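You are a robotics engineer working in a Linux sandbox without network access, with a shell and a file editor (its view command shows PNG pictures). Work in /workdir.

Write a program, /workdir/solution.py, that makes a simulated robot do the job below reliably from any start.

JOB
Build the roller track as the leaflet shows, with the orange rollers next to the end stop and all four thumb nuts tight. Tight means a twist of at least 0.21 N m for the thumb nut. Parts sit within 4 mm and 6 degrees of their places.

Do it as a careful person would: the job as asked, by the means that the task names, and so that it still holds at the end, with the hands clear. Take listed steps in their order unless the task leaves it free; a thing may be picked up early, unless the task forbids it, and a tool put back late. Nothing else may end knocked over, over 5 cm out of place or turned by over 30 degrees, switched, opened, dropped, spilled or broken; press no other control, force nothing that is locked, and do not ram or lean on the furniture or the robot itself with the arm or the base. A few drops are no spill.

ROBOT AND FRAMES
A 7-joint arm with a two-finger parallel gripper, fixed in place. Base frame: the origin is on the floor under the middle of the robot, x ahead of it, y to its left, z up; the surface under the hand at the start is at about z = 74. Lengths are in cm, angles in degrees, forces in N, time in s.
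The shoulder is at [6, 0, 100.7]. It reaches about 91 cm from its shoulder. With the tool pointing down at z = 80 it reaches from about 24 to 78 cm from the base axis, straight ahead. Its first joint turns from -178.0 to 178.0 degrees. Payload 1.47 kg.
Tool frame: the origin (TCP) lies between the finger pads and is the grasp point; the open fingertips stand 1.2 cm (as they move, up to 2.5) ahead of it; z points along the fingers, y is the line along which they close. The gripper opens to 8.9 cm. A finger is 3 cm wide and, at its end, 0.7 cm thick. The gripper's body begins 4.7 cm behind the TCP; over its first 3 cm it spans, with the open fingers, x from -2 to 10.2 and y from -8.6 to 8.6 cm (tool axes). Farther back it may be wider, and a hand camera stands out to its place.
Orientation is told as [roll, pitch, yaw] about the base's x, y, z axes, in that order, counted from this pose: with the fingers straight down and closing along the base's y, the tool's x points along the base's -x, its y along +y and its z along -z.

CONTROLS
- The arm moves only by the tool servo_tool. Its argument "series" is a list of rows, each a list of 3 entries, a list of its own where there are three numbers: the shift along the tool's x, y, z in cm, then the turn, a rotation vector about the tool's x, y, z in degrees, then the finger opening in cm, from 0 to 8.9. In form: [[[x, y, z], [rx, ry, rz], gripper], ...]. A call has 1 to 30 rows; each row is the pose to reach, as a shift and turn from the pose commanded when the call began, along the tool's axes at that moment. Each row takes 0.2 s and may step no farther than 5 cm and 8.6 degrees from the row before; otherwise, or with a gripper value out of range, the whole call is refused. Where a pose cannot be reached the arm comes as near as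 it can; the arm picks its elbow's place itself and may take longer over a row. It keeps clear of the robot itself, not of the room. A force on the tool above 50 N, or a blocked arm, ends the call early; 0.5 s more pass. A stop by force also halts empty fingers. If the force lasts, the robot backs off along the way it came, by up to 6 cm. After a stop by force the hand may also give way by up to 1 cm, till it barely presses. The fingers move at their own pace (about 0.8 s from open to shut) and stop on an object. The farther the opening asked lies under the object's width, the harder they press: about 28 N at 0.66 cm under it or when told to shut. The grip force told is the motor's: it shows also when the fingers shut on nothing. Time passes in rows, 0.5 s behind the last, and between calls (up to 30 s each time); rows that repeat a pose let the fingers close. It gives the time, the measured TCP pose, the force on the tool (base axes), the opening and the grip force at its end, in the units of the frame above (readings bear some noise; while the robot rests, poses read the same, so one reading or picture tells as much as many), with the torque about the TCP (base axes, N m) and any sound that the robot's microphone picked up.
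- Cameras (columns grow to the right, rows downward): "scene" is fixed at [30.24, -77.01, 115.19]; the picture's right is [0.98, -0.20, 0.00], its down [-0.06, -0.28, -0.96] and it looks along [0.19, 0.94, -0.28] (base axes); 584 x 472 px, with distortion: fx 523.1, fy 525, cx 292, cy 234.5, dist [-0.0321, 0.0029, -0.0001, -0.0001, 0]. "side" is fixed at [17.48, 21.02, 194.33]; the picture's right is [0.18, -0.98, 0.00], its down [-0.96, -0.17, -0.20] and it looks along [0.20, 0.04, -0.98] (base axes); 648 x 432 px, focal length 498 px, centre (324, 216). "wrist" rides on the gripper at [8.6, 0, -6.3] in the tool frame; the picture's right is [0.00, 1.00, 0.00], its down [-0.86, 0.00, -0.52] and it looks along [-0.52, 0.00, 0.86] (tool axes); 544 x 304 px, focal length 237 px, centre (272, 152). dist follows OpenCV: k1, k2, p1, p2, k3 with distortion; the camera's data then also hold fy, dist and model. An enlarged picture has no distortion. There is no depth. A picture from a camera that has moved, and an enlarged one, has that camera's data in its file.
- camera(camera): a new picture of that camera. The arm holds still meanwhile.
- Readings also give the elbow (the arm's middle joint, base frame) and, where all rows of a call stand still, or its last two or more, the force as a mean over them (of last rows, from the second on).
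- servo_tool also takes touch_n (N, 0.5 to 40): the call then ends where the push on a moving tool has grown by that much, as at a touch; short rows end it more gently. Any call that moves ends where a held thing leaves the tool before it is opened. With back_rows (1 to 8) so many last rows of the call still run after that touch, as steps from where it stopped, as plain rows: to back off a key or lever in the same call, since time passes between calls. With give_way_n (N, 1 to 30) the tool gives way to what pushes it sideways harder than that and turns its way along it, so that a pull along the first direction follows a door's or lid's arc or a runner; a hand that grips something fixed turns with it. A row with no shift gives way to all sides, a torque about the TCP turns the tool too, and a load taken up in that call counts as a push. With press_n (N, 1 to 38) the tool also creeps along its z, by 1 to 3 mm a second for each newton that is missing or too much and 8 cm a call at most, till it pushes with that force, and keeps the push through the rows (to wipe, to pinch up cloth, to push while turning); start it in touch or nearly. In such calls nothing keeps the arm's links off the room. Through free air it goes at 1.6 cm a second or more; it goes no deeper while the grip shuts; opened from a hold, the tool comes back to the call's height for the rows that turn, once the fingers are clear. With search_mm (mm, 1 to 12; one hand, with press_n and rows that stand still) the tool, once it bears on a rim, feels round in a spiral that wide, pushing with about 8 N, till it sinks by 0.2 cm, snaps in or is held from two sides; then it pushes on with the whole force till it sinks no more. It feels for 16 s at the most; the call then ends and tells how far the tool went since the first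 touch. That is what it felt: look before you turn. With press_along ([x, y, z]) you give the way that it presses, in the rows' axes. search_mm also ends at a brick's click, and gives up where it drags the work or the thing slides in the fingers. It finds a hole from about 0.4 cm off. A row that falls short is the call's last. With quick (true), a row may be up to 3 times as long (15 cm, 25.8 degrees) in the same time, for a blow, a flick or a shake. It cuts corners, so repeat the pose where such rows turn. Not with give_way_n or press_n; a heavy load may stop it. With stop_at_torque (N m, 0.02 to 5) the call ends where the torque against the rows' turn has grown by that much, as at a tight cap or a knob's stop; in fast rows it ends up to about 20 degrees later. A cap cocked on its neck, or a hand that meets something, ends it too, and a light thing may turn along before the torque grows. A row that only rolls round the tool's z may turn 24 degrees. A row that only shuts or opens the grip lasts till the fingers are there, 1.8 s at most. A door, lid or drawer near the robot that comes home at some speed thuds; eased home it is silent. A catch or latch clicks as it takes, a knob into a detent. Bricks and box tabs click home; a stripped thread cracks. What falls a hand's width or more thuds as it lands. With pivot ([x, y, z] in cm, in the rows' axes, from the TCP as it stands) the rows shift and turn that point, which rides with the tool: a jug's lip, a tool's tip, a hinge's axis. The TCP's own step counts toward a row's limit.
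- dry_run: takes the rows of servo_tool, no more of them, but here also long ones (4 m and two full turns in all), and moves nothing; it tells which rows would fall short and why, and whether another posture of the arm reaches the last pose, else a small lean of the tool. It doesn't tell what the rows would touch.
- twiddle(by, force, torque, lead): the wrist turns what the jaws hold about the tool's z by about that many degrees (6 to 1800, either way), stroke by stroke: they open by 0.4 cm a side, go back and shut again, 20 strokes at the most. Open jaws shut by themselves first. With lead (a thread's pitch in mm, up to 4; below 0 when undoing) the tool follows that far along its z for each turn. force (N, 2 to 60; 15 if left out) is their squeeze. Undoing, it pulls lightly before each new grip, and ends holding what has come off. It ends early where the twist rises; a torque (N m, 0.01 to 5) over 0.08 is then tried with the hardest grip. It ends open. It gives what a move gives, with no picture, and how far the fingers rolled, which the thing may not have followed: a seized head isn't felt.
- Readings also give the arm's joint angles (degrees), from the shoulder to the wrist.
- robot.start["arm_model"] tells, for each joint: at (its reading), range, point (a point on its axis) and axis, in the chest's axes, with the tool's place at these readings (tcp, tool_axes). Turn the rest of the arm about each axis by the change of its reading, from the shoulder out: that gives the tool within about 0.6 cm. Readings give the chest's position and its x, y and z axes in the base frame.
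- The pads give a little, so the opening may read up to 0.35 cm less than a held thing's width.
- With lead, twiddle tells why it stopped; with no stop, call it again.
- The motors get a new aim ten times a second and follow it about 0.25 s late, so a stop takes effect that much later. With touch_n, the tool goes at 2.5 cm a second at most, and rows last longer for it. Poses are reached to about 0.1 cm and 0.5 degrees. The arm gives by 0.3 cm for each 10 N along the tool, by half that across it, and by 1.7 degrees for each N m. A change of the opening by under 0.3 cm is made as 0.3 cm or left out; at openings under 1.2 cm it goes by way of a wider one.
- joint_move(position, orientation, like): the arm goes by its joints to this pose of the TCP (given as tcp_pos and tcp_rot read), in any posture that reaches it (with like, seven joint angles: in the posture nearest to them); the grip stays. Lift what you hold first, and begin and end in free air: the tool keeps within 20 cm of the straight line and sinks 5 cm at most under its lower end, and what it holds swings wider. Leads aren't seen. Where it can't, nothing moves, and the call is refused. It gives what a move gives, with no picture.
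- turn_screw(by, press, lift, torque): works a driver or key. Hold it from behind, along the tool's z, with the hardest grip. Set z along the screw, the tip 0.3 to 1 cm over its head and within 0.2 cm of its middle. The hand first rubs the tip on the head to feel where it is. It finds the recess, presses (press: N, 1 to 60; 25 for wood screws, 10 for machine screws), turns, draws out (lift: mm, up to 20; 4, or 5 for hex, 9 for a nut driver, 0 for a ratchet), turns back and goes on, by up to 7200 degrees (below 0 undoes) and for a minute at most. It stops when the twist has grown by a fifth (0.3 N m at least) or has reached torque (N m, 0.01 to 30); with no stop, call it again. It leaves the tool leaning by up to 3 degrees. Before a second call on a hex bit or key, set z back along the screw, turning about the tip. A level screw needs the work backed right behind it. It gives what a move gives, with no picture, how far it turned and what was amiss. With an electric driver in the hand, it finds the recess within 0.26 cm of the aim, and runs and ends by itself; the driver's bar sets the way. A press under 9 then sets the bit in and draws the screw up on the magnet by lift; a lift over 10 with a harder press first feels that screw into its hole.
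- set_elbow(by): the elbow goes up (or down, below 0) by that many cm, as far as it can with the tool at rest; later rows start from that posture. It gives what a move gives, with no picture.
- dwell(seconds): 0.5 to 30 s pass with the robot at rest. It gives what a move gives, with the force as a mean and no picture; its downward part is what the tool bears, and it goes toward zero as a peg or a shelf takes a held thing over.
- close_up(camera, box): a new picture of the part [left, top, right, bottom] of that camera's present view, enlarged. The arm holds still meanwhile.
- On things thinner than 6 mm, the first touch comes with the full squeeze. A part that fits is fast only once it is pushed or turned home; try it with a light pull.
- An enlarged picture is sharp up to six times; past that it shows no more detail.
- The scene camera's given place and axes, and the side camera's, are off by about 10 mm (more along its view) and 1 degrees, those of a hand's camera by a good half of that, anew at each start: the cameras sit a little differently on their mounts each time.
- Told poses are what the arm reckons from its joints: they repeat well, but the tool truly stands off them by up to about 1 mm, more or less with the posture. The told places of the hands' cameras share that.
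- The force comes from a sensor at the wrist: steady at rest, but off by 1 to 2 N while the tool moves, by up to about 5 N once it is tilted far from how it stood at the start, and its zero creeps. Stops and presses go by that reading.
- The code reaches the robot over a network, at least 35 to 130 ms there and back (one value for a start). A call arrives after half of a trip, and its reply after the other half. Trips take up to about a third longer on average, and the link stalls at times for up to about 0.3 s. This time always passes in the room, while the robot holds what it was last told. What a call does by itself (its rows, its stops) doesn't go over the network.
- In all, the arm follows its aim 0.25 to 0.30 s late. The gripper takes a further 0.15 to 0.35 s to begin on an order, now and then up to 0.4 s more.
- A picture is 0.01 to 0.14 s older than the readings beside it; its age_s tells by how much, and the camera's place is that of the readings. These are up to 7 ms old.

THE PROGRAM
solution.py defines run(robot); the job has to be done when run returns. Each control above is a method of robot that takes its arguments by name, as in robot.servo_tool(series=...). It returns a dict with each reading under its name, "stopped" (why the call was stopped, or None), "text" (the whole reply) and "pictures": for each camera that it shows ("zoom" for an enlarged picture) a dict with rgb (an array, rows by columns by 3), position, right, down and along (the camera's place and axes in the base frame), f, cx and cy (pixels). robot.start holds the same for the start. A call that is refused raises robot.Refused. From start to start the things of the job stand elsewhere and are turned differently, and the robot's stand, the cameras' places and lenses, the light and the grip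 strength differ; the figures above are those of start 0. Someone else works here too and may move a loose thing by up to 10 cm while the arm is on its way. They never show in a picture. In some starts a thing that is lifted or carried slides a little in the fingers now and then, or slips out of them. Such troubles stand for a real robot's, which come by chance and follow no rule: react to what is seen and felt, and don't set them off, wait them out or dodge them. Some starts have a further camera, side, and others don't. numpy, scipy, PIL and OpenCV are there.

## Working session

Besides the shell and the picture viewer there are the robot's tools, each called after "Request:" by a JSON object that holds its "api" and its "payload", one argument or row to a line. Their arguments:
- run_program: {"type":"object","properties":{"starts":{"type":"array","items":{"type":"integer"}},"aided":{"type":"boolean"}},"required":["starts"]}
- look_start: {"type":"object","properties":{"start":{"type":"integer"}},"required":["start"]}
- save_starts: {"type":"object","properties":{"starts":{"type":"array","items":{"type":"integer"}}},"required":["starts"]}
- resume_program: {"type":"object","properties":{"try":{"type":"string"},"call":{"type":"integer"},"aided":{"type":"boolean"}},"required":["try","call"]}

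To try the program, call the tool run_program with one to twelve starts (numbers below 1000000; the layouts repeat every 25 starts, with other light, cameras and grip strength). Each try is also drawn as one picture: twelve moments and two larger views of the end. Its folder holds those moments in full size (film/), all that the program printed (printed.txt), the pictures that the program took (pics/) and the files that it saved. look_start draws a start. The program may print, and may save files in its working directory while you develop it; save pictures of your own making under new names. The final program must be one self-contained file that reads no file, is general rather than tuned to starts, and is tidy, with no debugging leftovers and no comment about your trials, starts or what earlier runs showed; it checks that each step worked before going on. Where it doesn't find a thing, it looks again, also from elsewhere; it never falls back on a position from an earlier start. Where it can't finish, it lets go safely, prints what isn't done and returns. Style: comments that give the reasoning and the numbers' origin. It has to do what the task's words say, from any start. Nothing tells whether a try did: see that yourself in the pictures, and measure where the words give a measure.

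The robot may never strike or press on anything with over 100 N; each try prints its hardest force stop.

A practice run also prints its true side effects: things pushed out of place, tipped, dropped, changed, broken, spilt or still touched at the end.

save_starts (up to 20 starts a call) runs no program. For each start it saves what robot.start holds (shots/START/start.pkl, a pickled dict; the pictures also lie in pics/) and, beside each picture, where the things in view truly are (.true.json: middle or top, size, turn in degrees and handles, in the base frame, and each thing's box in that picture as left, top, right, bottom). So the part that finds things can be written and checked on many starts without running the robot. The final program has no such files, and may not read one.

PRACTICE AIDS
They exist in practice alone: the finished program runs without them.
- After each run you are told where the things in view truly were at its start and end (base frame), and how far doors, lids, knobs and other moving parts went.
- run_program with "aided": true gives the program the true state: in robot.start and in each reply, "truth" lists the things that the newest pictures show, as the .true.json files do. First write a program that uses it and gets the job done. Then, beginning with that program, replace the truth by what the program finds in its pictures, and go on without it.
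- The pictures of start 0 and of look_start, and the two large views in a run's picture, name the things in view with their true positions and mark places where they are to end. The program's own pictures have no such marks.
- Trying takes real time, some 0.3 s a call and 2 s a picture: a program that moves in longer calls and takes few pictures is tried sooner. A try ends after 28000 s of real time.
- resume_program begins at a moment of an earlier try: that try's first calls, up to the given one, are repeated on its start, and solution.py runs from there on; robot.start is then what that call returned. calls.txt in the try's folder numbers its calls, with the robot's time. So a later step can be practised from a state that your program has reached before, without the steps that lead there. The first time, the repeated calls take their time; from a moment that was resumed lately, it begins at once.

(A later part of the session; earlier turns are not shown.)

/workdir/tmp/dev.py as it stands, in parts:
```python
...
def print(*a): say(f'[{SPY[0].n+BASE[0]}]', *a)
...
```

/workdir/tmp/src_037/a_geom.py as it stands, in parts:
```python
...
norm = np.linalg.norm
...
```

Request:
{"api": "run_program", "payload": {
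  "starts": [52,53,54,55,56,58,59,61,75,76],
  "aided": true
}}

```text
start 52: the program ran to its end; ended at 2113 s after 940 calls; force stops 0; side effects: none; picture: runs/038_start52/film.png
truly, at the start (base frame, cm): slotted side rail middle [63.1, 14.5, 75.8], turned 179.0 degrees; guide bar middle [62.5, 25.2, 74.8], turned 0.0 degrees; slotted side rail middle [63.3, 19.2, 75.8], turned 0.0 degrees; guide bar middle [58.5, 38.4, 74.8], turned 146.0 degrees; steel roller middle [49.4, -44.7, 76.2], turned 0.0 degrees; steel roller middle [60.2, -45.5, 76.2], turned 0.0 degrees; steel roller middle [65.6, -45.8, 76.2], turned 0.0 degrees; steel roller middle [76.4, -46.5, 76.2], turned 0.0 degrees; brake roller middle [54.8, -45.1, 76.2], turned 0.0 degrees; brake roller middle [71.0, -46.2, 76.2], turned 0.0 degrees; spacer sleeve middle [50.9, 7.5, 75.5], turned -76.0 degrees; spacer sleeve middle [42.7, -10.1, 75.5], turned 160.0 degrees; spacer sleeve middle [51.3, -26.2, 75.5], turned 17.0 degrees; spacer sleeve middle [54.9, -8.9, 75.5], turned 0.0 degrees; end stop middle [50.0, -31.8, 77.1], turned -91.0 degrees; thumb nut middle [53.4, -1.2, 74.8], turned -147.0 degrees
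truly, at the end (base frame, cm): slotted side rail middle [77.1, -9.1, 76.6], turned 90.0 degrees; guide bar middle [77.0, -9.1, 82.2], turned -90.0 degrees; slotted side rail middle [60.0, -9.0, 76.6], turned -90.0 degrees; guide bar middle [60.0, -9.1, 82.2], turned 90.0 degrees; steel roller middle [68.6, 2.4, 77.5], turned -90.0 degrees; steel roller middle [68.5, -2.1, 77.5], turned -90.0 degrees; steel roller middle [68.4, -6.7, 77.5], turned -90.0 degrees; steel roller middle [68.5, -11.3, 77.5], turned -90.0 degrees; brake roller middle [68.5, -15.9, 77.5], turned -90.0 degrees; brake roller middle [68.5, -20.6, 77.5], turned -90.0 degrees; spacer sleeve middle [77.0, -24.1, 79.9], turned -152.0 degrees; spacer sleeve middle [77.0, 5.9, 79.9], turned -125.0 degrees; spacer sleeve middle [60.0, -24.1, 79.9], turned 33.0 degrees; spacer sleeve middle [59.9, 6.0, 79.9], turned 22.0 degrees; end stop middle [68.6, -24.0, 77.9], turned -90.0 degrees; thumb nut middle [60.0, 6.0, 83.8], turned 145.0 degrees
[940] The track is built; its nuts bear 0.37, 0.30, 0.38, 0.37 N m.

start 53: the program ran to its end; ended at 2134 s after 979 calls; force stops 0; side effects: none; picture: runs/038_start53/film.png
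truly, at the start (base frame, cm): slotted side rail middle [71.2, 29.6, 75.8], turned -1.0 degrees; guide bar middle [64.0, 40.4, 74.8], turned 0.0 degrees; slotted side rail middle [75.9, 34.7, 75.8], turned -179.0 degrees; guide bar middle [68.5, 51.9, 74.8], turned 28.0 degrees; steel roller middle [56.9, -33.2, 76.2], turned 0.0 degrees; steel roller middle [67.6, -31.7, 76.2], turned 0.0 degrees; steel roller middle [73.0, -31.0, 76.2], turned 0.0 degrees; steel roller middle [83.7, -29.5, 76.2], turned 0.0 degrees; brake roller middle [62.3, -32.4, 76.2], turned 0.0 degrees; brake roller middle [78.4, -30.2, 76.2], turned 0.0 degrees; spacer sleeve middle [48.1, -3.0, 75.5], turned -176.0 degrees; spacer sleeve middle [61.7, -15.6, 75.5], turned 156.0 degrees; spacer sleeve middle [59.9, 23.7, 75.5], turned 38.0 degrees; spacer sleeve middle [68.4, -14.5, 75.5], turned -103.0 degrees; end stop middle [55.3, -11.1, 77.1], turned 11.0 degrees; thumb nut middle [51.8, 23.1, 74.8], turned 15.0 degrees
truly, at the end (base frame, cm): slotted side rail middle [82.1, 6.0, 76.6], turned 90.0 degrees; guide bar middle [81.9, 6.0, 82.2], turned 90.0 degrees; slotted side rail middle [65.1, 6.0, 76.6], turned -90.0 degrees; guide bar middle [65.1, 6.0, 82.2], turned 90.0 degrees; steel roller middle [73.6, 17.4, 77.5], turned -90.0 degrees; steel roller middle [73.5, 12.9, 77.5], turned -90.0 degrees; steel roller middle [73.6, 8.3, 77.5], turned -90.0 degrees; steel roller middle [73.6, 3.7, 77.5], turned -90.0 degrees; brake roller middle [73.4, -0.9, 77.5], turned -90.0 degrees; brake roller middle [73.5, -5.6, 77.5], turned -90.0 degrees; spacer sleeve middle [82.0, 20.9, 79.9], turned -145.0 degrees; spacer sleeve middle [82.0, -9.0, 79.9], turned 141.0 degrees;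 spacer sleeve middle [65.0, 21.0, 79.9], turned 38.0 degrees; spacer sleeve middle [65.0, -9.0, 79.9], turned -43.0 degrees; end stop middle [73.6, -9.0, 77.9], turned 90.0 degrees; thumb nut middle [65.0, 21.0, 83.8], turned 37.0 degrees
[379] Trouble: the bar is not in the fingers
[395] Trouble: stopped in row 5: the held thing left the tool; the commanded pose is now the measured one
[979] The track is built; its nuts bear 0.37, 0.42, 0.40, 0.50 N m.

start 54: the program ran to its end; ended at 656 s after 371 calls; force stops 0; side effects: none; picture: runs/038_start54/film.png
truly, at the start (base frame, cm): slotted side rail middle [60.7, 8.6, 75.8], turned 6.0 degrees; guide bar middle [62.6, 19.9, 74.8], turned 1.0 degrees; slotted side rail middle [70.5, 15.5, 75.8], turned 0.0 degrees; guide bar middle [63.8, 26.2, 74.8], turned -7.0 degrees; steel roller middle [49.4, -53.4, 76.2], turned 0.0 degrees; steel roller middle [60.0, -51.9, 76.2], turned 0.0 degrees; steel roller middle [65.4, -51.1, 76.2], turned 0.0 degrees; steel roller middle [76.1, -49.6, 76.2], turned 0.0 degrees; brake roller middle [54.7, -52.7, 76.2], turned 0.0 degrees; brake roller middle [70.7, -50.4, 76.2], turned 0.0 degrees; spacer sleeve middle [48.3, -10.6, 75.5], turned 86.0 degrees; spacer sleeve middle [42.4, -2.8, 75.5], turned 151.0 degrees; spacer sleeve middle [54.7, -3.2, 75.5], turned -63.0 degrees; spacer sleeve middle [53.0, -33.5, 75.5], turned 9.0 degrees; end stop middle [49.9, -27.1, 77.1], turned 75.0 degrees; thumb nut middle [47.9, 1.1, 74.8], turned 143.0 degrees
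truly, at the end (base frame, cm): slotted side rail middle [77.1, -14.0, 76.6], turned 90.0 degrees; guide bar middle [62.6, 19.9, 74.8], turned 1.0 degrees; slotted side rail middle [60.0, -14.0, 76.6], turned -90.0 degrees; guide bar middle [63.8, 26.2, 74.8], turned -7.0 degrees; steel roller middle [68.6, -2.4, 77.5], turned -90.0 degrees; steel roller middle [68.6, -7.1, 77.5], turned -90.0 degrees; steel roller middle [68.6, -11.6, 77.5], turned 90.0 degrees; steel roller middle [67.1, -15.2, 78.0], turned -99.0 degrees; brake roller middle [54.7, -52.7, 76.2], turned 134.0 degrees; brake roller middle [70.7, -50.4, 76.2], turned 134.0 degrees; spacer sleeve middle [48.3, -10.6, 75.5], turned 86.0 degrees; spacer sleeve middle [42.4, -2.8, 75.5], turned 151.0 degrees; spacer sleeve middle [54.7, -3.2, 75.5], turned -63.0 degrees; spacer sleeve middle [53.0, -33.5, 75.5], turned 9.0 degrees; end stop middle [49.9, -27.1, 77.1], turned 75.0 degrees; thumb nut middle [47.9, 1.1, 74.8], turned 143.0 degrees
[180] Trouble: stopped in row 27: the held thing left the tool; the commanded pose is now the measured one
[224] Trouble: the steel roller is not where it was
[258] Trouble: the steel roller is not where it was
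[294] Trouble: the steel roller is not where it was
[330] Trouble: the steel roller is not where it was
[367] Trouble: the steel roller is not where it was
[367] Stopped: six tries at one step have failed
[371] Not done: fit steel roller, fit orange roller, fit orange roller, fit end stop, fit sleeve, fit sleeve, fit sleeve, fit sleeve, fit bar, fit bar, fit nut, fit nut, fit nut, fit nut

start 55: the program ran to its end; ended at 2034 s after 884 calls; force stops 0; side effects: none; picture: runs/038_start55/film.png
truly, at the start (base frame, cm): slotted side rail middle [63.1, 14.7, 75.8], turned 178.0 degrees; guide bar middle [62.5, 40.1, 74.8], turned 172.0 degrees; slotted side rail middle [55.8, 20.2, 75.8], turned 1.0 degrees; guide bar middle [72.6, 29.0, 74.8], turned 0.0 degrees; steel roller middle [51.3, -37.6, 76.2], turned 0.0 degrees; steel roller middle [62.0, -39.0, 76.2], turned 0.0 degrees; steel roller middle [67.4, -39.7, 76.2], turned 0.0 degrees; steel roller middle [78.1, -41.2, 76.2], turned 0.0 degrees; brake roller middle [56.7, -38.3, 76.2], turned 0.0 degrees; brake roller middle [72.7, -40.5, 76.2], turned 0.0 degrees; spacer sleeve middle [51.4, 32.5, 75.5], turned 109.0 degrees; spacer sleeve middle [48.9, 8.5, 75.5], turned -21.0 degrees; spacer sleeve middle [42.7, -38.5, 75.5], turned 176.0 degrees; spacer sleeve middle [40.6, -19.0, 75.5], turned 94.0 degrees; end stop middle [45.5, -23.5, 77.1], turned 0.0 degrees; thumb nut middle [42.2, 9.6, 74.8], turned -162.0 degrees
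truly, at the end (base frame, cm): slotted side rail middle [55.0, -9.0, 76.6], turned 90.0 degrees; guide bar middle [72.0, -9.0, 82.2], turned 90.0 degrees; slotted side rail middle [72.0, -9.0, 76.6], turned -90.0 degrees; guide bar middle [55.0, -9.1, 82.2], turned -90.0 degrees; steel roller middle [63.6, 2.5, 77.5], turned -90.0 degrees; steel roller middle [63.5, -2.1, 77.5], turned -90.0 degrees; steel roller middle [63.6, -6.7, 77.5], turned -90.0 degrees; steel roller middle [63.4, -11.2, 77.5], turned -90.0 degrees; brake roller middle [63.4, -15.9, 77.5], turned -90.0 degrees; brake roller middle [63.4, -20.5, 77.5], turned -90.0 degrees; spacer sleeve middle [55.0, -24.0, 79.9], turned 63.0 degrees; spacer sleeve middle [72.0, -24.0, 79.9], turned -50.0 degrees; spacer sleeve middle [55.1, 6.0, 79.9], turned -139.0 degrees; spacer sleeve middle [72.0, 6.0, 79.9], turned 115.0 degrees; end stop middle [63.5, -24.0, 77.9], turned 90.0 degrees; thumb nut middle [72.0, 6.0, 83.8], turned -126.0 degrees
[95] Trouble: the rail is no longer where it was
[884] The track is built; its nuts bear 0.46, 0.37, 0.52, 0.39 N m.

start 56: the program ran to its end; ended at 2029 s after 923 calls; force stops 0; side effects: none; picture: runs/038_start56/film.png
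truly, at the start (base frame, cm): slotted side rail middle [59.5, 25.6, 75.8], turned -4.0 degrees; guide bar middle [63.2, 36.2, 74.8], turned 3.0 degrees; slotted side rail middle [69.6, 48.4, 75.8], turned -172.0 degrees; guide bar middle [63.9, 41.8, 74.8], turned 1.0 degrees; steel roller middle [54.5, -41.6, 76.2], turned 0.0 degrees; steel roller middle [64.3, -37.0, 76.2], turned 0.0 degrees; steel roller middle [69.2, -34.7, 76.2], turned 0.0 degrees; steel roller middle [79.0, -30.2, 76.2], turned 0.0 degrees; brake roller middle [59.4, -39.3, 76.2], turned 0.0 degrees; brake roller middle [74.1, -32.5, 76.2], turned 0.0 degrees; spacer sleeve middle [45.4, -7.0, 75.5], turned 116.0 degrees; spacer sleeve middle [59.8, 30.8, 75.5], turned 27.0 degrees; spacer sleeve middle [55.0, 19.2, 75.5], turned -170.0 degrees; spacer sleeve middle [53.0, 0.0, 75.5], turned -4.0 degrees; end stop middle [52.2, -15.0, 77.1], turned -22.0 degrees; thumb nut middle [50.6, 17.1, 74.8], turned -97.0 degrees
truly, at the end (base frame, cm): slotted side rail middle [77.0, 1.0, 76.6], turned 90.0 degrees; guide bar middle [77.0, 1.0, 82.2], turned 90.0 degrees; slotted side rail middle [60.1, 1.0, 76.6], turned -90.0 degrees; guide bar middle [60.0, 1.0, 82.2], turned 90.0 degrees; steel roller middle [68.5, 12.4, 77.5], turned -90.0 degrees; steel roller middle [68.5, 7.8, 77.5], turned -90.0 degrees; steel roller middle [68.6, 3.3, 77.5], turned -90.0 degrees; steel roller middle [68.6, -1.3, 77.5], turned -90.0 degrees; brake roller middle [68.5, -5.9, 77.5], turned -90.0 degrees; brake roller middle [68.5, -10.5, 77.5], turned -90.0 degrees; spacer sleeve middle [77.0, 16.0, 79.9], turned 173.0 degrees; spacer sleeve middle [60.0, -14.0, 79.9], turned -19.0 degrees; spacer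 sleeve middle [60.0, 16.0, 79.9], turned -170.0 degrees; spacer sleeve middle [77.0, -14.0, 79.9], turned -20.0 degrees; end stop middle [68.6, -14.1, 77.9], turned -90.0 degrees; thumb nut middle [60.0, -14.0, 83.8], turned 100.0 degrees
[923] The track is built; its nuts bear 0.45, 0.41, 0.40, 0.67 N m.

start 58: the program ran to its end; ended at 2199 s after 1014 calls; force stops 0; side effects: none; picture: runs/038_start58/film.png
truly, at the start (base frame, cm): slotted side rail middle [58.9, 24.7, 75.8], turned 178.0 degrees; guide bar middle [64.2, 35.4, 74.8], turned 1.0 degrees; slotted side rail middle [68.5, 29.6, 75.8], turned 2.0 degrees; guide bar middle [57.9, 40.7, 74.8], turned 1.0 degrees; steel roller middle [53.2, -33.7, 76.2], turned 180.0 degrees; steel roller middle [63.8, -35.7, 76.2], turned 180.0 degrees; steel roller middle [69.1, -36.7, 76.2], turned 180.0 degrees; steel roller middle [79.7, -38.7, 76.2], turned 180.0 degrees; brake roller middle [58.5, -34.7, 76.2], turned 180.0 degrees; brake roller middle [74.4, -37.7, 76.2], turned 180.0 degrees; spacer sleeve middle [47.3, 46.3, 75.5], turned 41.0 degrees; spacer sleeve middle [49.6, -2.7, 75.5], turned 48.0 degrees; spacer sleeve middle [45.2, -11.2, 75.5], turned 55.0 degrees; spacer sleeve middle [55.3, -20.1, 75.5], turned -76.0 degrees; end stop middle [41.1, -26.4, 77.1], turned 147.0 degrees; thumb nut middle [39.8, 19.1, 74.8], turned -79.0 degrees
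truly, at the end (base frame, cm): slotted side rail middle [72.0, 1.1, 76.6], turned -90.0 degrees; guide bar middle [55.0, 1.1, 82.2], turned 90.0 degrees; slotted side rail middle [55.0, 1.1, 76.6], turned 90.0 degrees; guide bar middle [72.0, 0.9, 82.2], turned 90.0 degrees; steel roller middle [63.6, 12.6, 77.5], turned -90.0 degrees; steel roller middle [63.6, 8.0, 77.5], turned -90.0 degrees; steel roller middle [63.6, 3.4, 77.5], turned -90.0 degrees; steel roller middle [63.6, -1.2, 77.5], turned -90.0 degrees; brake roller middle [63.5, -5.8, 77.5], turned -90.0 degrees; brake roller middle [63.5, -10.5, 77.5], turned -90.0 degrees; spacer sleeve middle [54.9, -13.9, 79.9], turned -21.0 degrees; spacer sleeve middle [71.9, -14.0, 79.9], turned 33.0 degrees; spacer sleeve middle [72.0, 16.0, 79.9], turned 76.0 degrees; spacer sleeve middle [55.0, 16.1, 79.9], turned -5.0 degrees; end stop middle [63.5, -13.9, 77.9], turned -90.0 degrees; thumb nut middle [55.0, 16.0, 83.8], turned -59.0 degrees
[71] Trouble: the rail is no longer where it was
[1014] The track is built; its nuts bear 0.41, 0.36, 0.42, 0.32 N m.

start 59: the program ran to its end; ended at 2018 s after 918 calls; force stops 0; side effects: none; picture: runs/038_start59/film.png
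truly, at the start (base frame, cm): slotted side rail middle [60.7, 12.1, 75.8], turned 1.0 degrees; guide bar middle [65.2, 43.5, 74.8], turned 13.0 degrees; slotted side rail middle [62.7, 19.6, 75.8], turned 0.0 degrees; guide bar middle [54.8, 32.6, 74.8], turned -179.0 degrees; steel roller middle [47.3, -43.0, 76.2], turned 0.0 degrees; steel roller middle [58.0, -42.5, 76.2], turned 0.0 degrees; steel roller middle [63.4, -42.2, 76.2], turned 0.0 degrees; steel roller middle [74.2, -41.7, 76.2], turned 0.0 degrees; brake roller middle [52.6, -42.8, 76.2], turned 0.0 degrees; brake roller middle [68.8, -41.9, 76.2], turned 0.0 degrees; spacer sleeve middle [46.1, -10.7, 75.5], turned -143.0 degrees; spacer sleeve middle [74.1, 26.4, 75.5], turned -170.0 degrees; spacer sleeve middle [58.1, -29.8, 75.5], turned 133.0 degrees; spacer sleeve middle [40.7, -6.0, 75.5], turned -50.0 degrees; end stop middle [43.8, -21.1, 77.1], turned -174.0 degrees; thumb nut middle [40.7, 13.2, 74.8], turned 167.0 degrees
truly, at the end (base frame, cm): slotted side rail middle [72.0, -9.0, 76.6], turned -90.0 degrees; guide bar middle [54.9, -9.1, 82.2], turned -90.0 degrees; slotted side rail middle [55.0, -9.1, 76.6], turned -90.0 degrees; guide bar middle [72.0, -9.0, 82.2], turned 90.0 degrees; steel roller middle [63.6, 2.5, 77.5], turned -90.0 degrees; steel roller middle [63.6, -2.1, 77.5], turned -90.0 degrees; steel roller middle [63.5, -6.7, 77.5], turned -90.0 degrees; steel roller middle [63.6, -11.3, 77.5], turned -90.0 degrees; brake roller middle [63.5, -15.9, 77.5], turned -90.0 degrees; brake roller middle [63.5, -20.5, 77.5], turned -90.0 degrees; spacer sleeve middle [72.0, -24.0, 79.9], turned -142.0 degrees; spacer sleeve middle [55.0, -24.0, 79.9], turned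 174.0 degrees; spacer sleeve middle [55.0, 6.0, 79.9], turned -163.0 degrees; spacer sleeve middle [72.0, 6.0, 79.9], turned -35.0 degrees; end stop middle [63.6, -24.0, 77.9], turned -90.0 degrees; thumb nut middle [72.0, -24.0, 83.8], turned 23.0 degrees
[78] ['heard: thud']
[78] Trouble: stopped in row 18: the held thing left the tool; the commanded pose is now the measured one
[918] The track is built; its nuts bear 0.37, 0.37, 0.58, 0.38 N m.

start 61: the program ran to its end; ended at 2162 s after 947 calls; force stops 0; side effects: none; picture: runs/038_start61/film.png
truly, at the start (base frame, cm): slotted side rail middle [55.1, 8.0, 75.8], turned -3.0 degrees; guide bar middle [51.8, 20.1, 74.8], turned 0.0 degrees; slotted side rail middle [59.5, 14.6, 75.8], turned 6.0 degrees; guide bar middle [61.8, 29.7, 74.8], turned 173.0 degrees; steel roller middle [45.3, -45.3, 76.2], turned 0.0 degrees; steel roller middle [55.6, -48.7, 76.2], turned 0.0 degrees; steel roller middle [60.7, -50.3, 76.2], turned 0.0 degrees; steel roller middle [71.0, -53.7, 76.2], turned 0.0 degrees; brake roller middle [50.4, -47.0, 76.2], turned 0.0 degrees; brake roller middle [65.8, -52.0, 76.2], turned 0.0 degrees; spacer sleeve middle [36.4, -19.9, 75.5], turned 122.0 degrees; spacer sleeve middle [37.6, -14.7, 75.5], turned -85.0 degrees; spacer sleeve middle [60.3, -34.7, 75.5], turned 44.0 degrees; spacer sleeve middle [33.7, -38.1, 75.5], turned 56.0 degrees; end stop middle [37.3, -31.9, 77.1], turned -86.0 degrees; thumb nut middle [42.8, -2.2, 74.8], turned 21.0 degrees
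truly, at the end (base frame, cm): slotted side rail middle [67.0, -14.1, 76.6], turned -90.0 degrees; guide bar middle [67.0, -14.0, 82.2], turned -90.0 degrees; slotted side rail middle [50.0, -14.0, 76.6], turned -90.0 degrees; guide bar middle [50.0, -14.0, 82.2], turned 90.0 degrees; steel roller middle [58.6, -2.5, 77.5], turned -90.0 degrees; steel roller middle [58.6, -7.1, 77.5], turned -90.0 degrees; steel roller middle [58.5, -11.8, 77.5], turned -90.0 degrees; steel roller middle [58.5, -16.3, 77.5], turned -90.0 degrees; brake roller middle [58.4, -20.9, 77.5], turned -90.0 degrees; brake roller middle [58.4, -25.6, 77.5], turned -90.0 degrees; spacer sleeve middle [66.9, -29.0, 79.9], turned 141.0 degrees; spacer sleeve middle [67.0, 0.9, 79.9], turned -67.0 degrees; spacer sleeve middle [49.9, -29.1, 79.9], turned 90.0 degrees; spacer sleeve middle [50.1, 1.0, 79.9], turned 112.0 degrees; end stop middle [58.4, -29.0, 77.9], turned -90.0 degrees; thumb nut middle [67.0, 1.0, 83.8], turned -94.0 degrees
[331] Trouble: the sleeve is no longer where it was
[947] The track is built; its nuts bear 0.39, 0.38, 0.37, 0.37 N m.

start 75: the program ran to its end; ended at 2169 s after 996 calls; force stops 0; side effects: none; picture: runs/038_start75/film.png
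truly, at the start (base frame, cm): slotted side rail middle [22.8, 70.9, 75.8], turned 40.0 degrees; guide bar middle [25.1, 54.0, 74.8], turned 46.0 degrees; slotted side rail middle [26.9, 48.7, 75.8], turned 47.0 degrees; guide bar middle [22.5, 60.8, 74.8], turned 44.0 degrees; steel roller middle [69.9, -10.3, 76.2], turned 0.0 degrees; steel roller middle [74.0, -0.3, 76.2], turned 0.0 degrees; steel roller middle [76.1, 4.6, 76.2], turned 0.0 degrees; steel roller middle [80.2, 14.6, 76.2], turned 0.0 degrees; brake roller middle [71.9, -5.3, 76.2], turned 0.0 degrees; brake roller middle [78.1, 9.6, 76.2], turned 0.0 degrees; spacer sleeve middle [20.8, 28.8, 75.5], turned -58.0 degrees; spacer sleeve middle [37.2, 15.3, 75.5], turned -129.0 degrees; spacer sleeve middle [34.8, 25.6, 75.5], turned 39.0 degrees; spacer sleeve middle [54.3, 6.1, 75.5], turned -62.0 degrees; end stop middle [47.7, 7.7, 77.1], turned -44.0 degrees; thumb nut middle [20.0, 34.0, 74.8], turned 136.0 degrees
truly, at the end (base frame, cm): slotted side rail middle [45.3, 25.4, 76.6], turned -45.0 degrees; guide bar middle [57.4, 37.5, 82.2], turned -45.0 degrees; slotted side rail middle [57.3, 37.5, 76.6], turned -45.0 degrees; guide bar middle [45.2, 25.5, 82.2], turned -45.0 degrees; steel roller middle [43.2, 39.6, 77.5], turned -45.0 degrees; steel roller middle [46.4, 36.3, 77.5], turned -45.0 degrees; steel roller middle [49.7, 33.1, 77.5], turned -45.0 degrees; steel roller middle [52.9, 29.8, 77.5], turned -45.0 degrees; brake roller middle [56.1, 26.5, 77.5], turned -45.0 degrees; brake roller middle [59.4, 23.3, 77.5], turned -45.0 degrees; spacer sleeve middle [67.8, 26.8, 79.9], turned -128.0 degrees; spacer sleeve middle [46.7, 48.1, 79.9], turned -82.0 degrees; spacer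 sleeve middle [34.7, 36.1, 79.9], turned 39.0 degrees; spacer sleeve middle [55.9, 14.9, 79.9], turned -37.0 degrees; end stop middle [61.9, 20.9, 77.9], turned -45.0 degrees; thumb nut middle [67.9, 26.9, 83.8], turned -14.0 degrees
[294] ['heard: thud']
[294] Trouble: stopped in row 10: the held thing left the tool; the commanded pose is now the measured one
[996] The track is built; its nuts bear 0.42, 0.37, 0.36, 0.40 N m.

start 76: the program ran to its end; ended at 2147 s after 946 calls; force stops 0; side effects: none; picture: runs/038_start76/film.png
truly, at the start (base frame, cm): slotted side rail middle [62.5, 18.5, 75.8], turned 0.0 degrees; guide bar middle [60.8, 31.6, 74.8], turned 0.0 degrees; slotted side rail middle [59.9, 23.7, 75.8], turned 6.0 degrees; guide bar middle [60.3, 36.6, 74.8], turned 1.0 degrees; steel roller middle [54.6, -42.2, 76.2], turned 0.0 degrees; steel roller middle [65.4, -42.1, 76.2], turned 0.0 degrees; steel roller middle [70.8, -42.0, 76.2], turned 0.0 degrees; steel roller middle [81.6, -41.9, 76.2], turned 0.0 degrees; brake roller middle [60.0, -42.1, 76.2], turned 0.0 degrees; brake roller middle [76.2, -42.0, 76.2], turned 0.0 degrees; spacer sleeve middle [51.7, -5.8, 75.5], turned -60.0 degrees; spacer sleeve middle [54.1, 10.8, 75.5], turned 81.0 degrees; spacer sleeve middle [48.5, -16.9, 75.5], turned -112.0 degrees; spacer sleeve middle [52.0, -27.8, 75.5], turned -49.0 degrees; end stop middle [49.8, -11.7, 77.1], turned -97.0 degrees; thumb nut middle [46.5, 11.3, 74.8], turned -57.0 degrees
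truly, at the end (base frame, cm): slotted side rail middle [60.1, -4.0, 76.6], turned -90.0 degrees; guide bar middle [77.0, -4.1, 82.2], turned -90.0 degrees; slotted side rail middle [77.1, -4.0, 76.6], turned -90.0 degrees; guide bar middle [60.0, -3.9, 82.2], turned -90.0 degrees; steel roller middle [68.7, 7.5, 77.5], turned -90.0 degrees; steel roller middle [68.6, 2.9, 77.5], turned -90.0 degrees; steel roller middle [68.7, -1.7, 77.5], turned -90.0 degrees; steel roller middle [68.6, -6.3, 77.5], turned -90.0 degrees; brake roller middle [68.5, -10.9, 77.5], turned -90.0 degrees; brake roller middle [68.5, -15.6, 77.5], turned -90.0 degrees; spacer sleeve middle [77.0, -19.0, 79.9], turned -121.0 degrees; spacer sleeve middle [60.1, 11.0, 79.9], turned 81.0 degrees; spacer sleeve middle [77.1, 11.0, 79.9], turned -67.0 degrees; spacer sleeve middle [60.0, -18.9, 79.9], turned -39.0 degrees; end stop middle [68.6, -19.0, 77.9], turned -90.0 degrees; thumb nut middle [77.0, -19.0, 83.8], turned -142.0 degrees
[946] The track is built; its nuts bear 0.40, 0.39, 0.39, 0.56 N m.
```

```bash
cd /workdir; for s in 54 53 59 75; do echo "=== $s"; grep -B5 -A3 'Trouble' runs/038_start$s/log.txt | grep -v 'set_e' | cut -c1-175 | head -$([ $s = 53 ] && echo 22 || echo 9); done; ls runs/038_start54/film
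```

```text
=== 54
  #176 t358 servo 12 {'touch_n': 5} p[30.61  6.23  3.57] F[-0.3, 0.4, -0.8] M[-0.11, -0.08, 0.0] w3.28 g0.0 J[-21, 77, -28, 40, 19, 40, 52] 
  #177 t360 servo 4  p[30.59  6.25  3.59] F[0.3, 1.0, -0.6] M[-0.16, -0.11, -0.01] w2.81 g27.5 J[-21, 77, -28, 40, 19, 40, 52] 
INSPECT steel roller [-0.   -0.    0.12] [ 0.   -0.    0.31] q0.73 TRUE[ 0.03 -0.01  0.04] yaw-174.0 tilt90
  #180 t368 servo 28  p[ 3.05 -4.95  8.29] F[-0.3, 0.4, 0.0] M[-0.02, -0.15, -0.04] w0.0 g22.6 J[-51, 29, 33, 115, 20, 23, -39] stopped in row 27: the held thing left the tool
SAY [180] Trouble: stopped in row 27: the held thing left the tool; the commanded pose is now the measured one
  #181 t370 servo 4  p[ 3.05 -4.95  8.29] F[-0.6, 0.4, -1.1] M[-0.02, -0.14, -0.04] w0.59 g0.1 J[-51, 29, 33, 115, 20, 23, -39] 
  #182 t372 servo 7  p[ 3.96 -6.68 11.76] F[-0.6, 0.4, -1.3] M[0.0, -0.18, -0.04] w0.59 g0.2 J[-55, 23, 34, 117, 23, 27, -40] 
--
  #220 t412 servo 19  p[ 31.98 -20.82  34.12] F[-0.6, 0.6, -1.0] M[-0.08, -0.17, -0.04] w0.79 g0.0 J[-6, 26, -66, 86, 54, 75, -78] 
=== 53
  #375 t723 servo 16  p[ 0.01  7.95 12.48] F[-1.5, 0.8, -0.9] M[-0.02, 0.13, -0.31] w2.23 g27.6 J[0, 59, 10, 47, -11, 62, -82] 
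  #376 t724 servo 11 {'touch_n': 5} p[ 0.04  7.96 12.04] F[-1.1, -0.5, -1.3] M[0.02, 0.0, -0.13] w2.23 g27.6 J[0, 60, 10, 46, -11, 62, -82] stopped in row 5: the force on the 
  #377 t727 servo 13  p[-0.03  7.02 11.76] F[-15.7, -0.5, 2.0] M[0.01, 0.32, -0.1] w0.84 g27.3 J[-2, 47, 10, 73, -13, 39, -78] 
  #378 t730 servo 13  p[-0.06  7.38 11.97] F[-22.6, -1.0, 4.0] M[0.01, 0.4, -0.07] w0.55 g27.4 J[0, 59, 10, 47, -11, 63, -81] 
  #379 t732 servo 8 {'touch_n': 5} p[-0.04  7.42 11.76] F[0.5, 0.2, -0.3] M[-0.03, 0.07, -0.05] w0.0 g22.2 J[0, 60, 10, 47, -11, 63, -81] stopped in row 4: the force on the to
SAY [379] Trouble: the bar is not in the fingers
  #380 t734 servo 4  p[-0.07  7.48 11.9 ] F[0.5, -0.2, 0.3] M[0.0, 0.08, -0.03] w0.6 g0.1 J[0, 59, 10, 47, -11, 63, -81] 
  #381 t736 servo 7  p[-0.06  6.62 15.78] F[0.4, -0.1, -0.1] M[-0.01, 0.05, -0.03] w0.6 g0.1 J[0, 55, 11, 48, -11, 66, -81] 
MEASURE bar fitted [ 0.   -0.04 -0.07] [0.   0.   0.04] q0.91 1 TRUE[-0.03  0.07 -0.08] yaw90.0 tilt0
--
  #391 t752 servo 4  p[-44.87  -7.1    5.6 ] F[0.5, 0.1, 0.4] M[-0.06, 0.09, -0.03] w3.4 g0.1 J[48, 62, -12, 58, 6, 36, 12] 
  #392 t756 servo 12 {'touch_n': 5} p[-45.54  -5.77   2.38] F[0.3, 0.0, -0.2] M[-0.04, 0.03, -0.03] w3.4 g0.1 J[46, 71, -11, 46, 6, 39, 13] 
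  #393 t758 servo 4  p[-45.55  -5.77   2.4 ] F[0.3, 0.2, 0.0] M[-0.06, 0.01, -0.04] w2.21 g27.5 J[46, 71, -12, 46, 6, 39, 14] 
INSPECT bar [ 0.    0.   -0.18] [ 0.   -0.44  0.2 ] q1.00 TRUE[-0.04  0.03 -0.11] yaw27.0 tilt0
  #395 t760 servo 30  p[-45.6   -5.7   12.97] F[0.0, -0.1, -0.2] M[-0.01, -0.02, -0.03] w0.0 g22.8 J[46, 63, -12, 44, 5, 49, 13] stopped in row 5: the held thing left the tool
SAY [395] Trouble: stopped in row 5: the held thing left the tool; the commanded pose is now the measured one
  #396 t761 servo 4  p[-45.59  -5.71  12.95] F[0.3, 0.0, -0.2] M[-0.03, 0.03, -0.03] w0.6 g0.0 J[46, 63, -12, 44, 5, 49, 13] 
  #397 t763 servo 7  p[-44.81  -7.21  16.52] F[0.3, 0.0, 0.1] M[-0.04, 0.05, -0.03] w0.6 g0.1 J[47, 55, -12, 53, 5, 48, 13] 
  #398 t770 servo 30  p[36.01 -0.01 34.17] F[0.5, -0.3, 0.1] M[0.0, 0.08, -0.02] w0.79 g0.0 J[-15, 36, -23, 59, 32, 62, -39] 
=== 59
  #75 t124 servo 4  p[-21.08  -2.9    2.91] F[0.2, -0.4, 0.2] M[0.01, -0.02, 0.01] w2.0 g27.2 J[47, 39, -39, 106, 32, 46, -10] 
INSPECT rail [ 0.11 -0.03  0.02] [0.06 0.3  0.09] q0.95 TRUE[ 0.15 -0.07  0.01] yaw1.0 tilt0
  #78 t129 servo 29  p[-4.48  1.04 14.29] F[0.4, 0.2, 0.3] M[-0.04, 0.08, 0.0] w0.0 g22.3 J[26, 32, -38, 94, 22, 62, 53] heard: thud|stopped in row 18: the held thing left the
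SAY [78] ['heard: thud']
SAY [78] Trouble: stopped in row 18: the held thing left the tool; the commanded pose is now the measured one
  #79 t131 servo 4  p[-4.44  1.04 14.32] F[0.3, 0.0, 0.0] M[-0.01, 0.05, -0.01] w0.59 g0.1 J[26, 32, -39, 94, 22, 62, 53] 
  #80 t133 servo 7  p[-4.46  1.05 18.31] F[0.2, -0.2, 0.6] M[0.03, 0.02, -0.01] w0.59 g0.0 J[27, 30, -39, 90, 20, 67, 54] 
=== 75
  #291 t538 servo 4  p[-19.56 -23.46   2.65] F[0.2, -0.2, 1.0] M[0.03, 0.02, 0.01] w1.85 g27.5 J[34, -4, 30, 159, 5, 24, -1] 
INSPECT sleeve [0.09 0.03 0.12] [-0.14 -0.3  -0.  ] q0.93 TRUE[-0.06  0.09 -0.05] yaw-53.0 tilt0
  #294 t541 servo 25  p[-18.11 -15.04  14.11] F[0.1, 0.3, 1.2] M[-0.04, -0.01, 0.02] w0.0 g20.7 J[31, -8, 26, 138, 5, 49, -2] heard: thud|stopped in row 10: the held thing lef
SAY [294] ['heard: thud']
SAY [294] Trouble: stopped in row 10: the held thing left the tool; the commanded pose is now the measured one
  #295 t543 servo 4  p[-18.12 -15.04  14.09] F[-0.3, 0.0, 0.8] M[0.0, -0.05, 0.01] w0.59 g0.0 J[31, -8, 26, 138, 5, 49, -2] 
  #296 t545 servo 7  p[-18.15 -15.1   18.09] F[0.6, 0.2, 0.6] M[-0.03, 0.07, 0.01] w0.59 g0.2 J[31, -12, 25, 135, 6, 56, -3] 
00_0s.png
01_22s.png
02_45s.png
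03_71s.png
04_126s.png
05_165s.png
06_204s.png
07_261s.png
08_353s.png
09_457s.png
10_540s.png
11_656s.png
```

View /workdir/runs/038_start54/film.png

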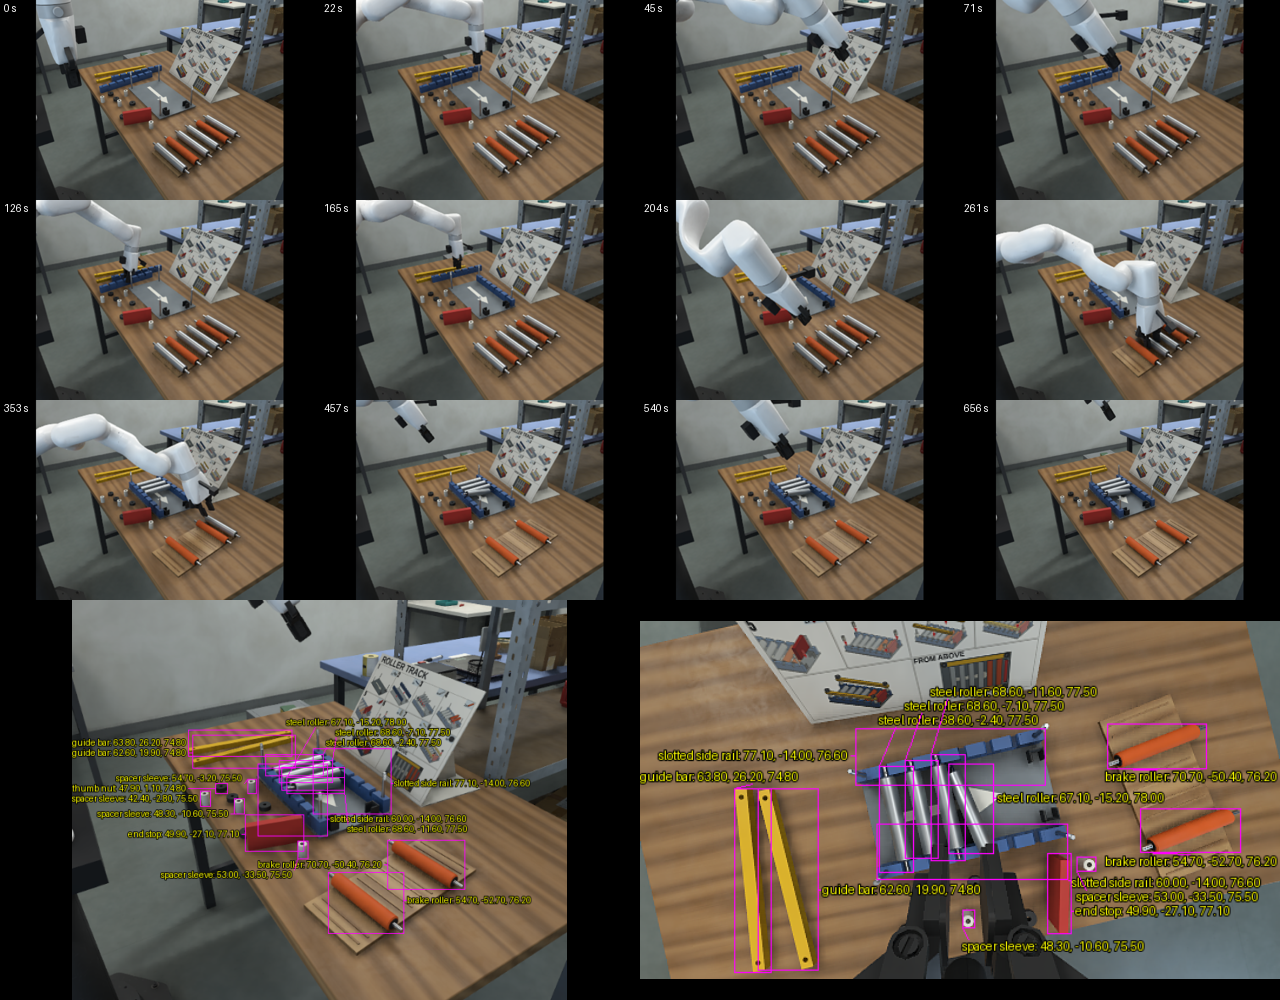

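```bash
cd /workdir && grep -h 'PLAN steel' runs/038_start54/log.txt runs/033_start29/log.txt | cut -c1-120; for r in 037_start28 038_start53; do echo == $r; awk '/==== bar/{c++} c==1' runs/$r/log.txt | grep -v 'set_e\|STATE\|RECOG' | tail -n +8 | cut -c1-150 | head -22; done; grep -h 'ERRAND' runs/03[78]*/log.txt | head; echo; grep -h '^INSPECT' runs/03[1378]*/log.txt | python3 -c "
import sys,re,numpy as np
for l in sys.stdin:
    m=re.match(r'INSPECT (.*?) \[(.*?)\] \[(.*?)\] q([\d.]+)',l); d=np.array(m[2].split(),float)
    if np.linalg.norm(d)>0.4 and float(m[4])>0.5: print(l[:120].rstrip())"
```

```text
PLAN steel roller at [ 39.43 -19.2    1.35] p-0 tip[ 0.    0.   -0.87] r0/0 sw-31/2 o3.9000000000000004 cpu0.0
PLAN steel roller at [37.87 -8.42  1.35] p10 tip[ 0.1   0.   -0.59] r0/0 sw-39/6 o3.9000000000000004 cpu0.4
PLAN steel roller at [37.11 -3.14  1.35] p20 tip[ 0.12  0.   -0.32] r0/15 sw-42/6 o3.9000000000000004 cpu3.3
PLAN steel roller at [35.55  7.56  1.35] p25 tip[-4.03  0.    0.06] r15/15 sw-56/9 o3.3000000000000003 cpu12.7
PLAN steel roller at [ 39.55 -19.19   1.35] p-0 tip[ 0.    0.   -0.87] r0/0 sw-31/2 o3.9000000000000004 cpu0.0
PLAN steel roller at [37.93 -8.39  1.35] p10 tip[ 0.1   0.   -0.59] r0/0 sw-39/7 o3.9000000000000004 cpu0.6
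PLAN steel roller at [37.16 -3.13  1.35] p25 tip[ 0.09  0.   -0.19] r0/20 sw-42/2 o3.9000000000000004 cpu2.3
PLAN steel roller at [35.64  7.6   1.35] p25 tip[-4.03  0.    0.06] r15/15 sw-56/10 o3.3000000000000003 cpu6.6
== 037_start28
  #364 t718 servo 4  p[-34.37  -9.57   2.41] F[1.3, -0.2, -0.5] M[-0.05, 0.4, 0.04] w2.21 g27.9 J[35, 64, -1, 50, 1, 66, 34] 
INSPECT bar [ 0.   -0.04  0.03] [ 0.01 -0.06 -0.08] q0.96 TRUE[-0.01 -0.06  0.05] yaw0.0 tilt0
  #366 t725 servo 30  p[-0.05  7.79 13.72] F[0.9, 0.3, -1.9] M[-0.06, 0.13, -0.02] w2.21 g27.8 J[0, 58, 10, 46, -11, 63, -81] 
  #367 t726 servo 1  p[-0.05  7.79 13.73] F[0.8, 0.3, -2.0] M[-0.06, 0.13, -0.02] w2.21 g27.8 J[0, 58, 10, 46, -11, 63, -81] 
TRACK  [ 0.03 -0.07  0.  ] [0.   0.   0.19] q0.56 max0.14 cpu0.1
INSPECT bar [ 0.    0.   -0.02] [-0.   -0.36 -0.06] q0.92 TRUE[-0.03 -0.13  0.05] yaw90.0 tilt13
  #370 t728 servo 4  p[-0.    7.85 13.51] F[1.0, 0.1, -1.8] M[-0.03, 0.15, -0.01] w2.21 g27.9 J[0, 58, 10, 46, -11, 63, -81] 
  #371 t730 servo 12 {'touch_n': 5} p[ 0.02  7.84 12.12] F[1.8, 0.7, -1.7] M[-0.16, 0.18, -0.12] w2.21 g27.8 J[0, 59, 10, 48, -11, 62, -81] stopped in
INSPECT bar [0. 0. 0.] [-0.   -0.27 -0.09] q0.92 TRUE[ 0.02 -0.08  0.07] yaw90.0 tilt13
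LOWER h2.38 [-0.03  0.14]
  #373 t735 servo 17  p[ 0.02  7.22 12.09] F[-5.9, -1.3, 1.7] M[-0.12, 0.64, -0.01] w2.24 g28.0 J[-2, 45, 9, 78, -14, 31, -76] 
  #374 t739 servo 17  p[ 0.01  8.01 12.21] F[-3.9, -0.5, -1.2] M[-0.02, 0.27, -0.03] w2.24 g28.3 J[0, 60, 11, 45, -11, 63, -82] 
  #375 t741 servo 12 {'touch_n': 5} p[-0.05  7.98 11.49] F[-2.0, 0.2, -0.8] M[-0.08, 0.24, -0.01] w2.24 g27.9 J[0, 60, 11, 47, -11, 62, -81] stopped i
  #376 t744 servo 12  p[-0.04  7.62 11.5 ] F[-4.4, 1.1, 1.6] M[0.02, 0.68, 0.23] w2.31 g27.9 J[-2, 50, 10, 69, -13, 41, -78] 
  #377 t747 servo 12  p[-0.    8.07 11.53] F[-2.9, 0.9, 0.7] M[0.14, 0.21, 0.24] w2.28 g27.9 J[0, 60, 10, 46, -11, 61, -81] 
  #378 t749 servo 8 {'touch_n': 5} p[-0.    8.07 11.53] F[-2.8, 1.4, -0.4] M[0.01, 0.14, 0.02] w2.28 g27.8 J[0, 60, 10, 47, -11, 61, -81] stopped in r
HOOK 12.5 h1.79
  #379 t750 servo 13 {'touch_n': 5} p[-0.    8.07 11.53] F[-2.4, 1.3, 0.0] M[-0.01, 0.16, 0.02] w2.28 g27.8 J[0, 60, 10, 47, -11, 61, -81] stopped in 
  #380 t752 servo 5 {'press_n': 7} p[-0.    8.07 11.53] F[-5.8, 1.2, 5.4] M[-0.02, 0.27, 0.03] w2.28 g27.5 J[0, 60, 10, 47, -11, 61, -81] 
INSPECT bar [ 0.    0.   -0.19] [1.21 0.25 0.03] q0.77 TRUE[ 0.02 -0.05 -0.14] yaw90.0 tilt0
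  #382 t761 servo 5 {'press_n': 9, 'search_mm': 4} p[-0.16  7.78  9.98] F[1.7, 0.2, -0.2] M[-0.18, 0.13, 0.0] w2.28 g28.0 J[-1, 54, 10, 61, -13, 49, -
  #383 t762 servo 4 {'touch_n': 5} p[-0.14  7.87  9.96] F[1.3, -0.6, 3.1] M[-0.32, 0.15, 0.01] w2.28 g28.4 J[0, 58, 10, 53, -12, 56, -80] 
== 038_start53
  #365 t703 servo 4  p[-34.39  -9.55   2.4 ] F[0.3, -0.2, 0.2] M[-0.05, -0.07, -0.06] w2.21 g28.3 J[35, 64, -1, 50, 1, 66, 35] 
INSPECT bar [ 0.    0.01 -0.04] [-0.   -0.25  0.15] q1.00 TRUE[-0.08  0.06 -0.07] yaw0.0 tilt0
  #367 t709 servo 30  p[-0.02  7.82 13.74] F[0.3, -0.1, -1.2] M[-0.01, 0.05, -0.02] w2.21 g27.8 J[1, 59, 10, 45, -11, 64, -81] 
  #368 t710 servo 1  p[-0.02  7.82 13.75] F[0.2, 0.0, -1.2] M[-0.02, 0.04, -0.03] w2.21 g28.4 J[1, 59, 10, 45, -11, 64, -81] 
TRACK  [-0.02  0.03  0.  ] [0.   0.   0.05] q0.78 max0.05 cpu0.2
INSPECT bar [ 0.   -0.   -0.39] [ 0.    0.05 -0.2 ] q0.93 TRUE[ 0.13  0.02 -0.48] yaw90.0 tilt13
  #371 t712 servo 4  p[ 0.02  7.69 13.93] F[0.5, -0.2, -1.2] M[0.01, 0.08, -0.03] w2.21 g28.3 J[0, 58, 10, 46, -11, 64, -82] 
  #372 t715 servo 12 {'touch_n': 5} p[-0.    7.78 12.45] F[0.4, 0.2, -0.1] M[-0.04, 0.1, -0.15] w2.21 g27.9 J[0, 59, 10, 47, -11, 62, -81] stopped in 
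INSPECT bar [-0.   -0.    0.01] [ 0.   -0.02 -0.01] q0.93 TRUE[-0.04 -0.04 -0.08] yaw90.0 tilt12
LOWER h2.33 [0.01 0.11]
  #374 t719 servo 17  p[ 0.02  7.21 12.35] F[-4.3, -0.6, 1.8] M[-0.19, 0.52, -0.29] w2.23 g27.9 J[-2, 45, 9, 77, -14, 33, -77] 
  #375 t723 servo 16  p[ 0.01  7.95 12.48] F[-1.5, 0.8, -0.9] M[-0.02, 0.13, -0.31] w2.23 g27.6 J[0, 59, 10, 47, -11, 62, -82] 
  #376 t724 servo 11 {'touch_n': 5} p[ 0.04  7.96 12.04] F[-1.1, -0.5, -1.3] M[0.02, 0.0, -0.13] w2.23 g27.6 J[0, 60, 10, 46, -11, 62, -82] stopped in
  #377 t727 servo 13  p[-0.03  7.02 11.76] F[-15.7, -0.5, 2.0] M[0.01, 0.32, -0.1] w0.84 g27.3 J[-2, 47, 10, 73, -13, 39, -78] 
  #378 t730 servo 13  p[-0.06  7.38 11.97] F[-22.6, -1.0, 4.0] M[0.01, 0.4, -0.07] w0.55 g27.4 J[0, 59, 10, 47, -11, 63, -81] 
  #379 t732 servo 8 {'touch_n': 5} p[-0.04  7.42 11.76] F[0.5, 0.2, -0.3] M[-0.03, 0.07, -0.05] w0.0 g22.2 J[0, 60, 10, 47, -11, 63, -81] stopped in r
SAY [379] Trouble: the bar is not in the fingers
  #380 t734 servo 4  p[-0.07  7.48 11.9 ] F[0.5, -0.2, 0.3] M[0.0, 0.08, -0.03] w0.6 g0.1 J[0, 59, 10, 47, -11, 63, -81] 
  #381 t736 servo 7  p[-0.06  6.62 15.78] F[0.4, -0.1, -0.1] M[-0.01, 0.05, -0.03] w0.6 g0.1 J[0, 55, 11, 48, -11, 66, -81] 
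MEASURE bar fitted [ 0.   -0.04 -0.07] [0.   0.   0.04] q0.91 1 TRUE[-0.03  0.07 -0.08] yaw90.0 tilt0
ERRAND steel roller (np.float64(0.9), np.float64(1.0), array([39.61, 12.45,  1.35]), array([ 31.32, -13.24,   1.35])) cpu6.7
ERRAND steel roller (np.float64(0.9), np.float64(1.0), array([37.88, 13.26,  1.35]), array([ 38.24, -13.92,   1.35])) cpu6.1
ERRAND steel roller (np.float64(0.9), np.float64(1.0), array([39.78, 16.18,  1.35]), array([ 34.63, -10.38,   1.35])) cpu8.2
ERRAND steel roller (np.float64(0.9), np.float64(1.0), array([39.63, 12.56,  1.35]), array([ 31.33, -13.25,   1.35])) cpu9.2
ERRAND steel roller (np.float64(0.9), np.float64(1.0), array([37.91, 13.1 ,  1.35]), array([ 38.21, -13.95,   1.35])) cpu6.8

INSPECT rail [-0.    0.01 -0.47] [ 0.03 -0.17  0.04] q0.98 TRUE[-0.02  0.01 -0.5 ] yaw-45.0 tilt0
INSPECT steel roller [ 0.27 -0.02 -0.52] [0.   0.   0.54] q0.61 TRUE[-0.12 -0.16  0.06] yaw160.0 tilt90
INSPECT rail [-0.01 -0.01 -0.43] [ 0.01  0.08 -0.01] q0.97 TRUE[ 0.02  0.01 -0.55] yaw-90.0 tilt0
INSPECT nut [-0.07  0.04 -0.57] [ 0.04 -0.42  0.  ] q0.76
INSPECT nut [-0.05  0.03 -0.54] [-0.03 -0.55  0.  ] q0.70
INSPECT steel roller [ 0.16  0.1  -0.85] [-0.    0.   -0.35] q0.69 TRUE[ 0.04 -0.01  0.09] yaw8.0 tilt90
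INSPECT steel roller [ 0.   -0.09 -1.1 ] [0.   0.   0.18] q0.51 TRUE[-0.14  0.04 -0.33] yaw-104.0 tilt94
```

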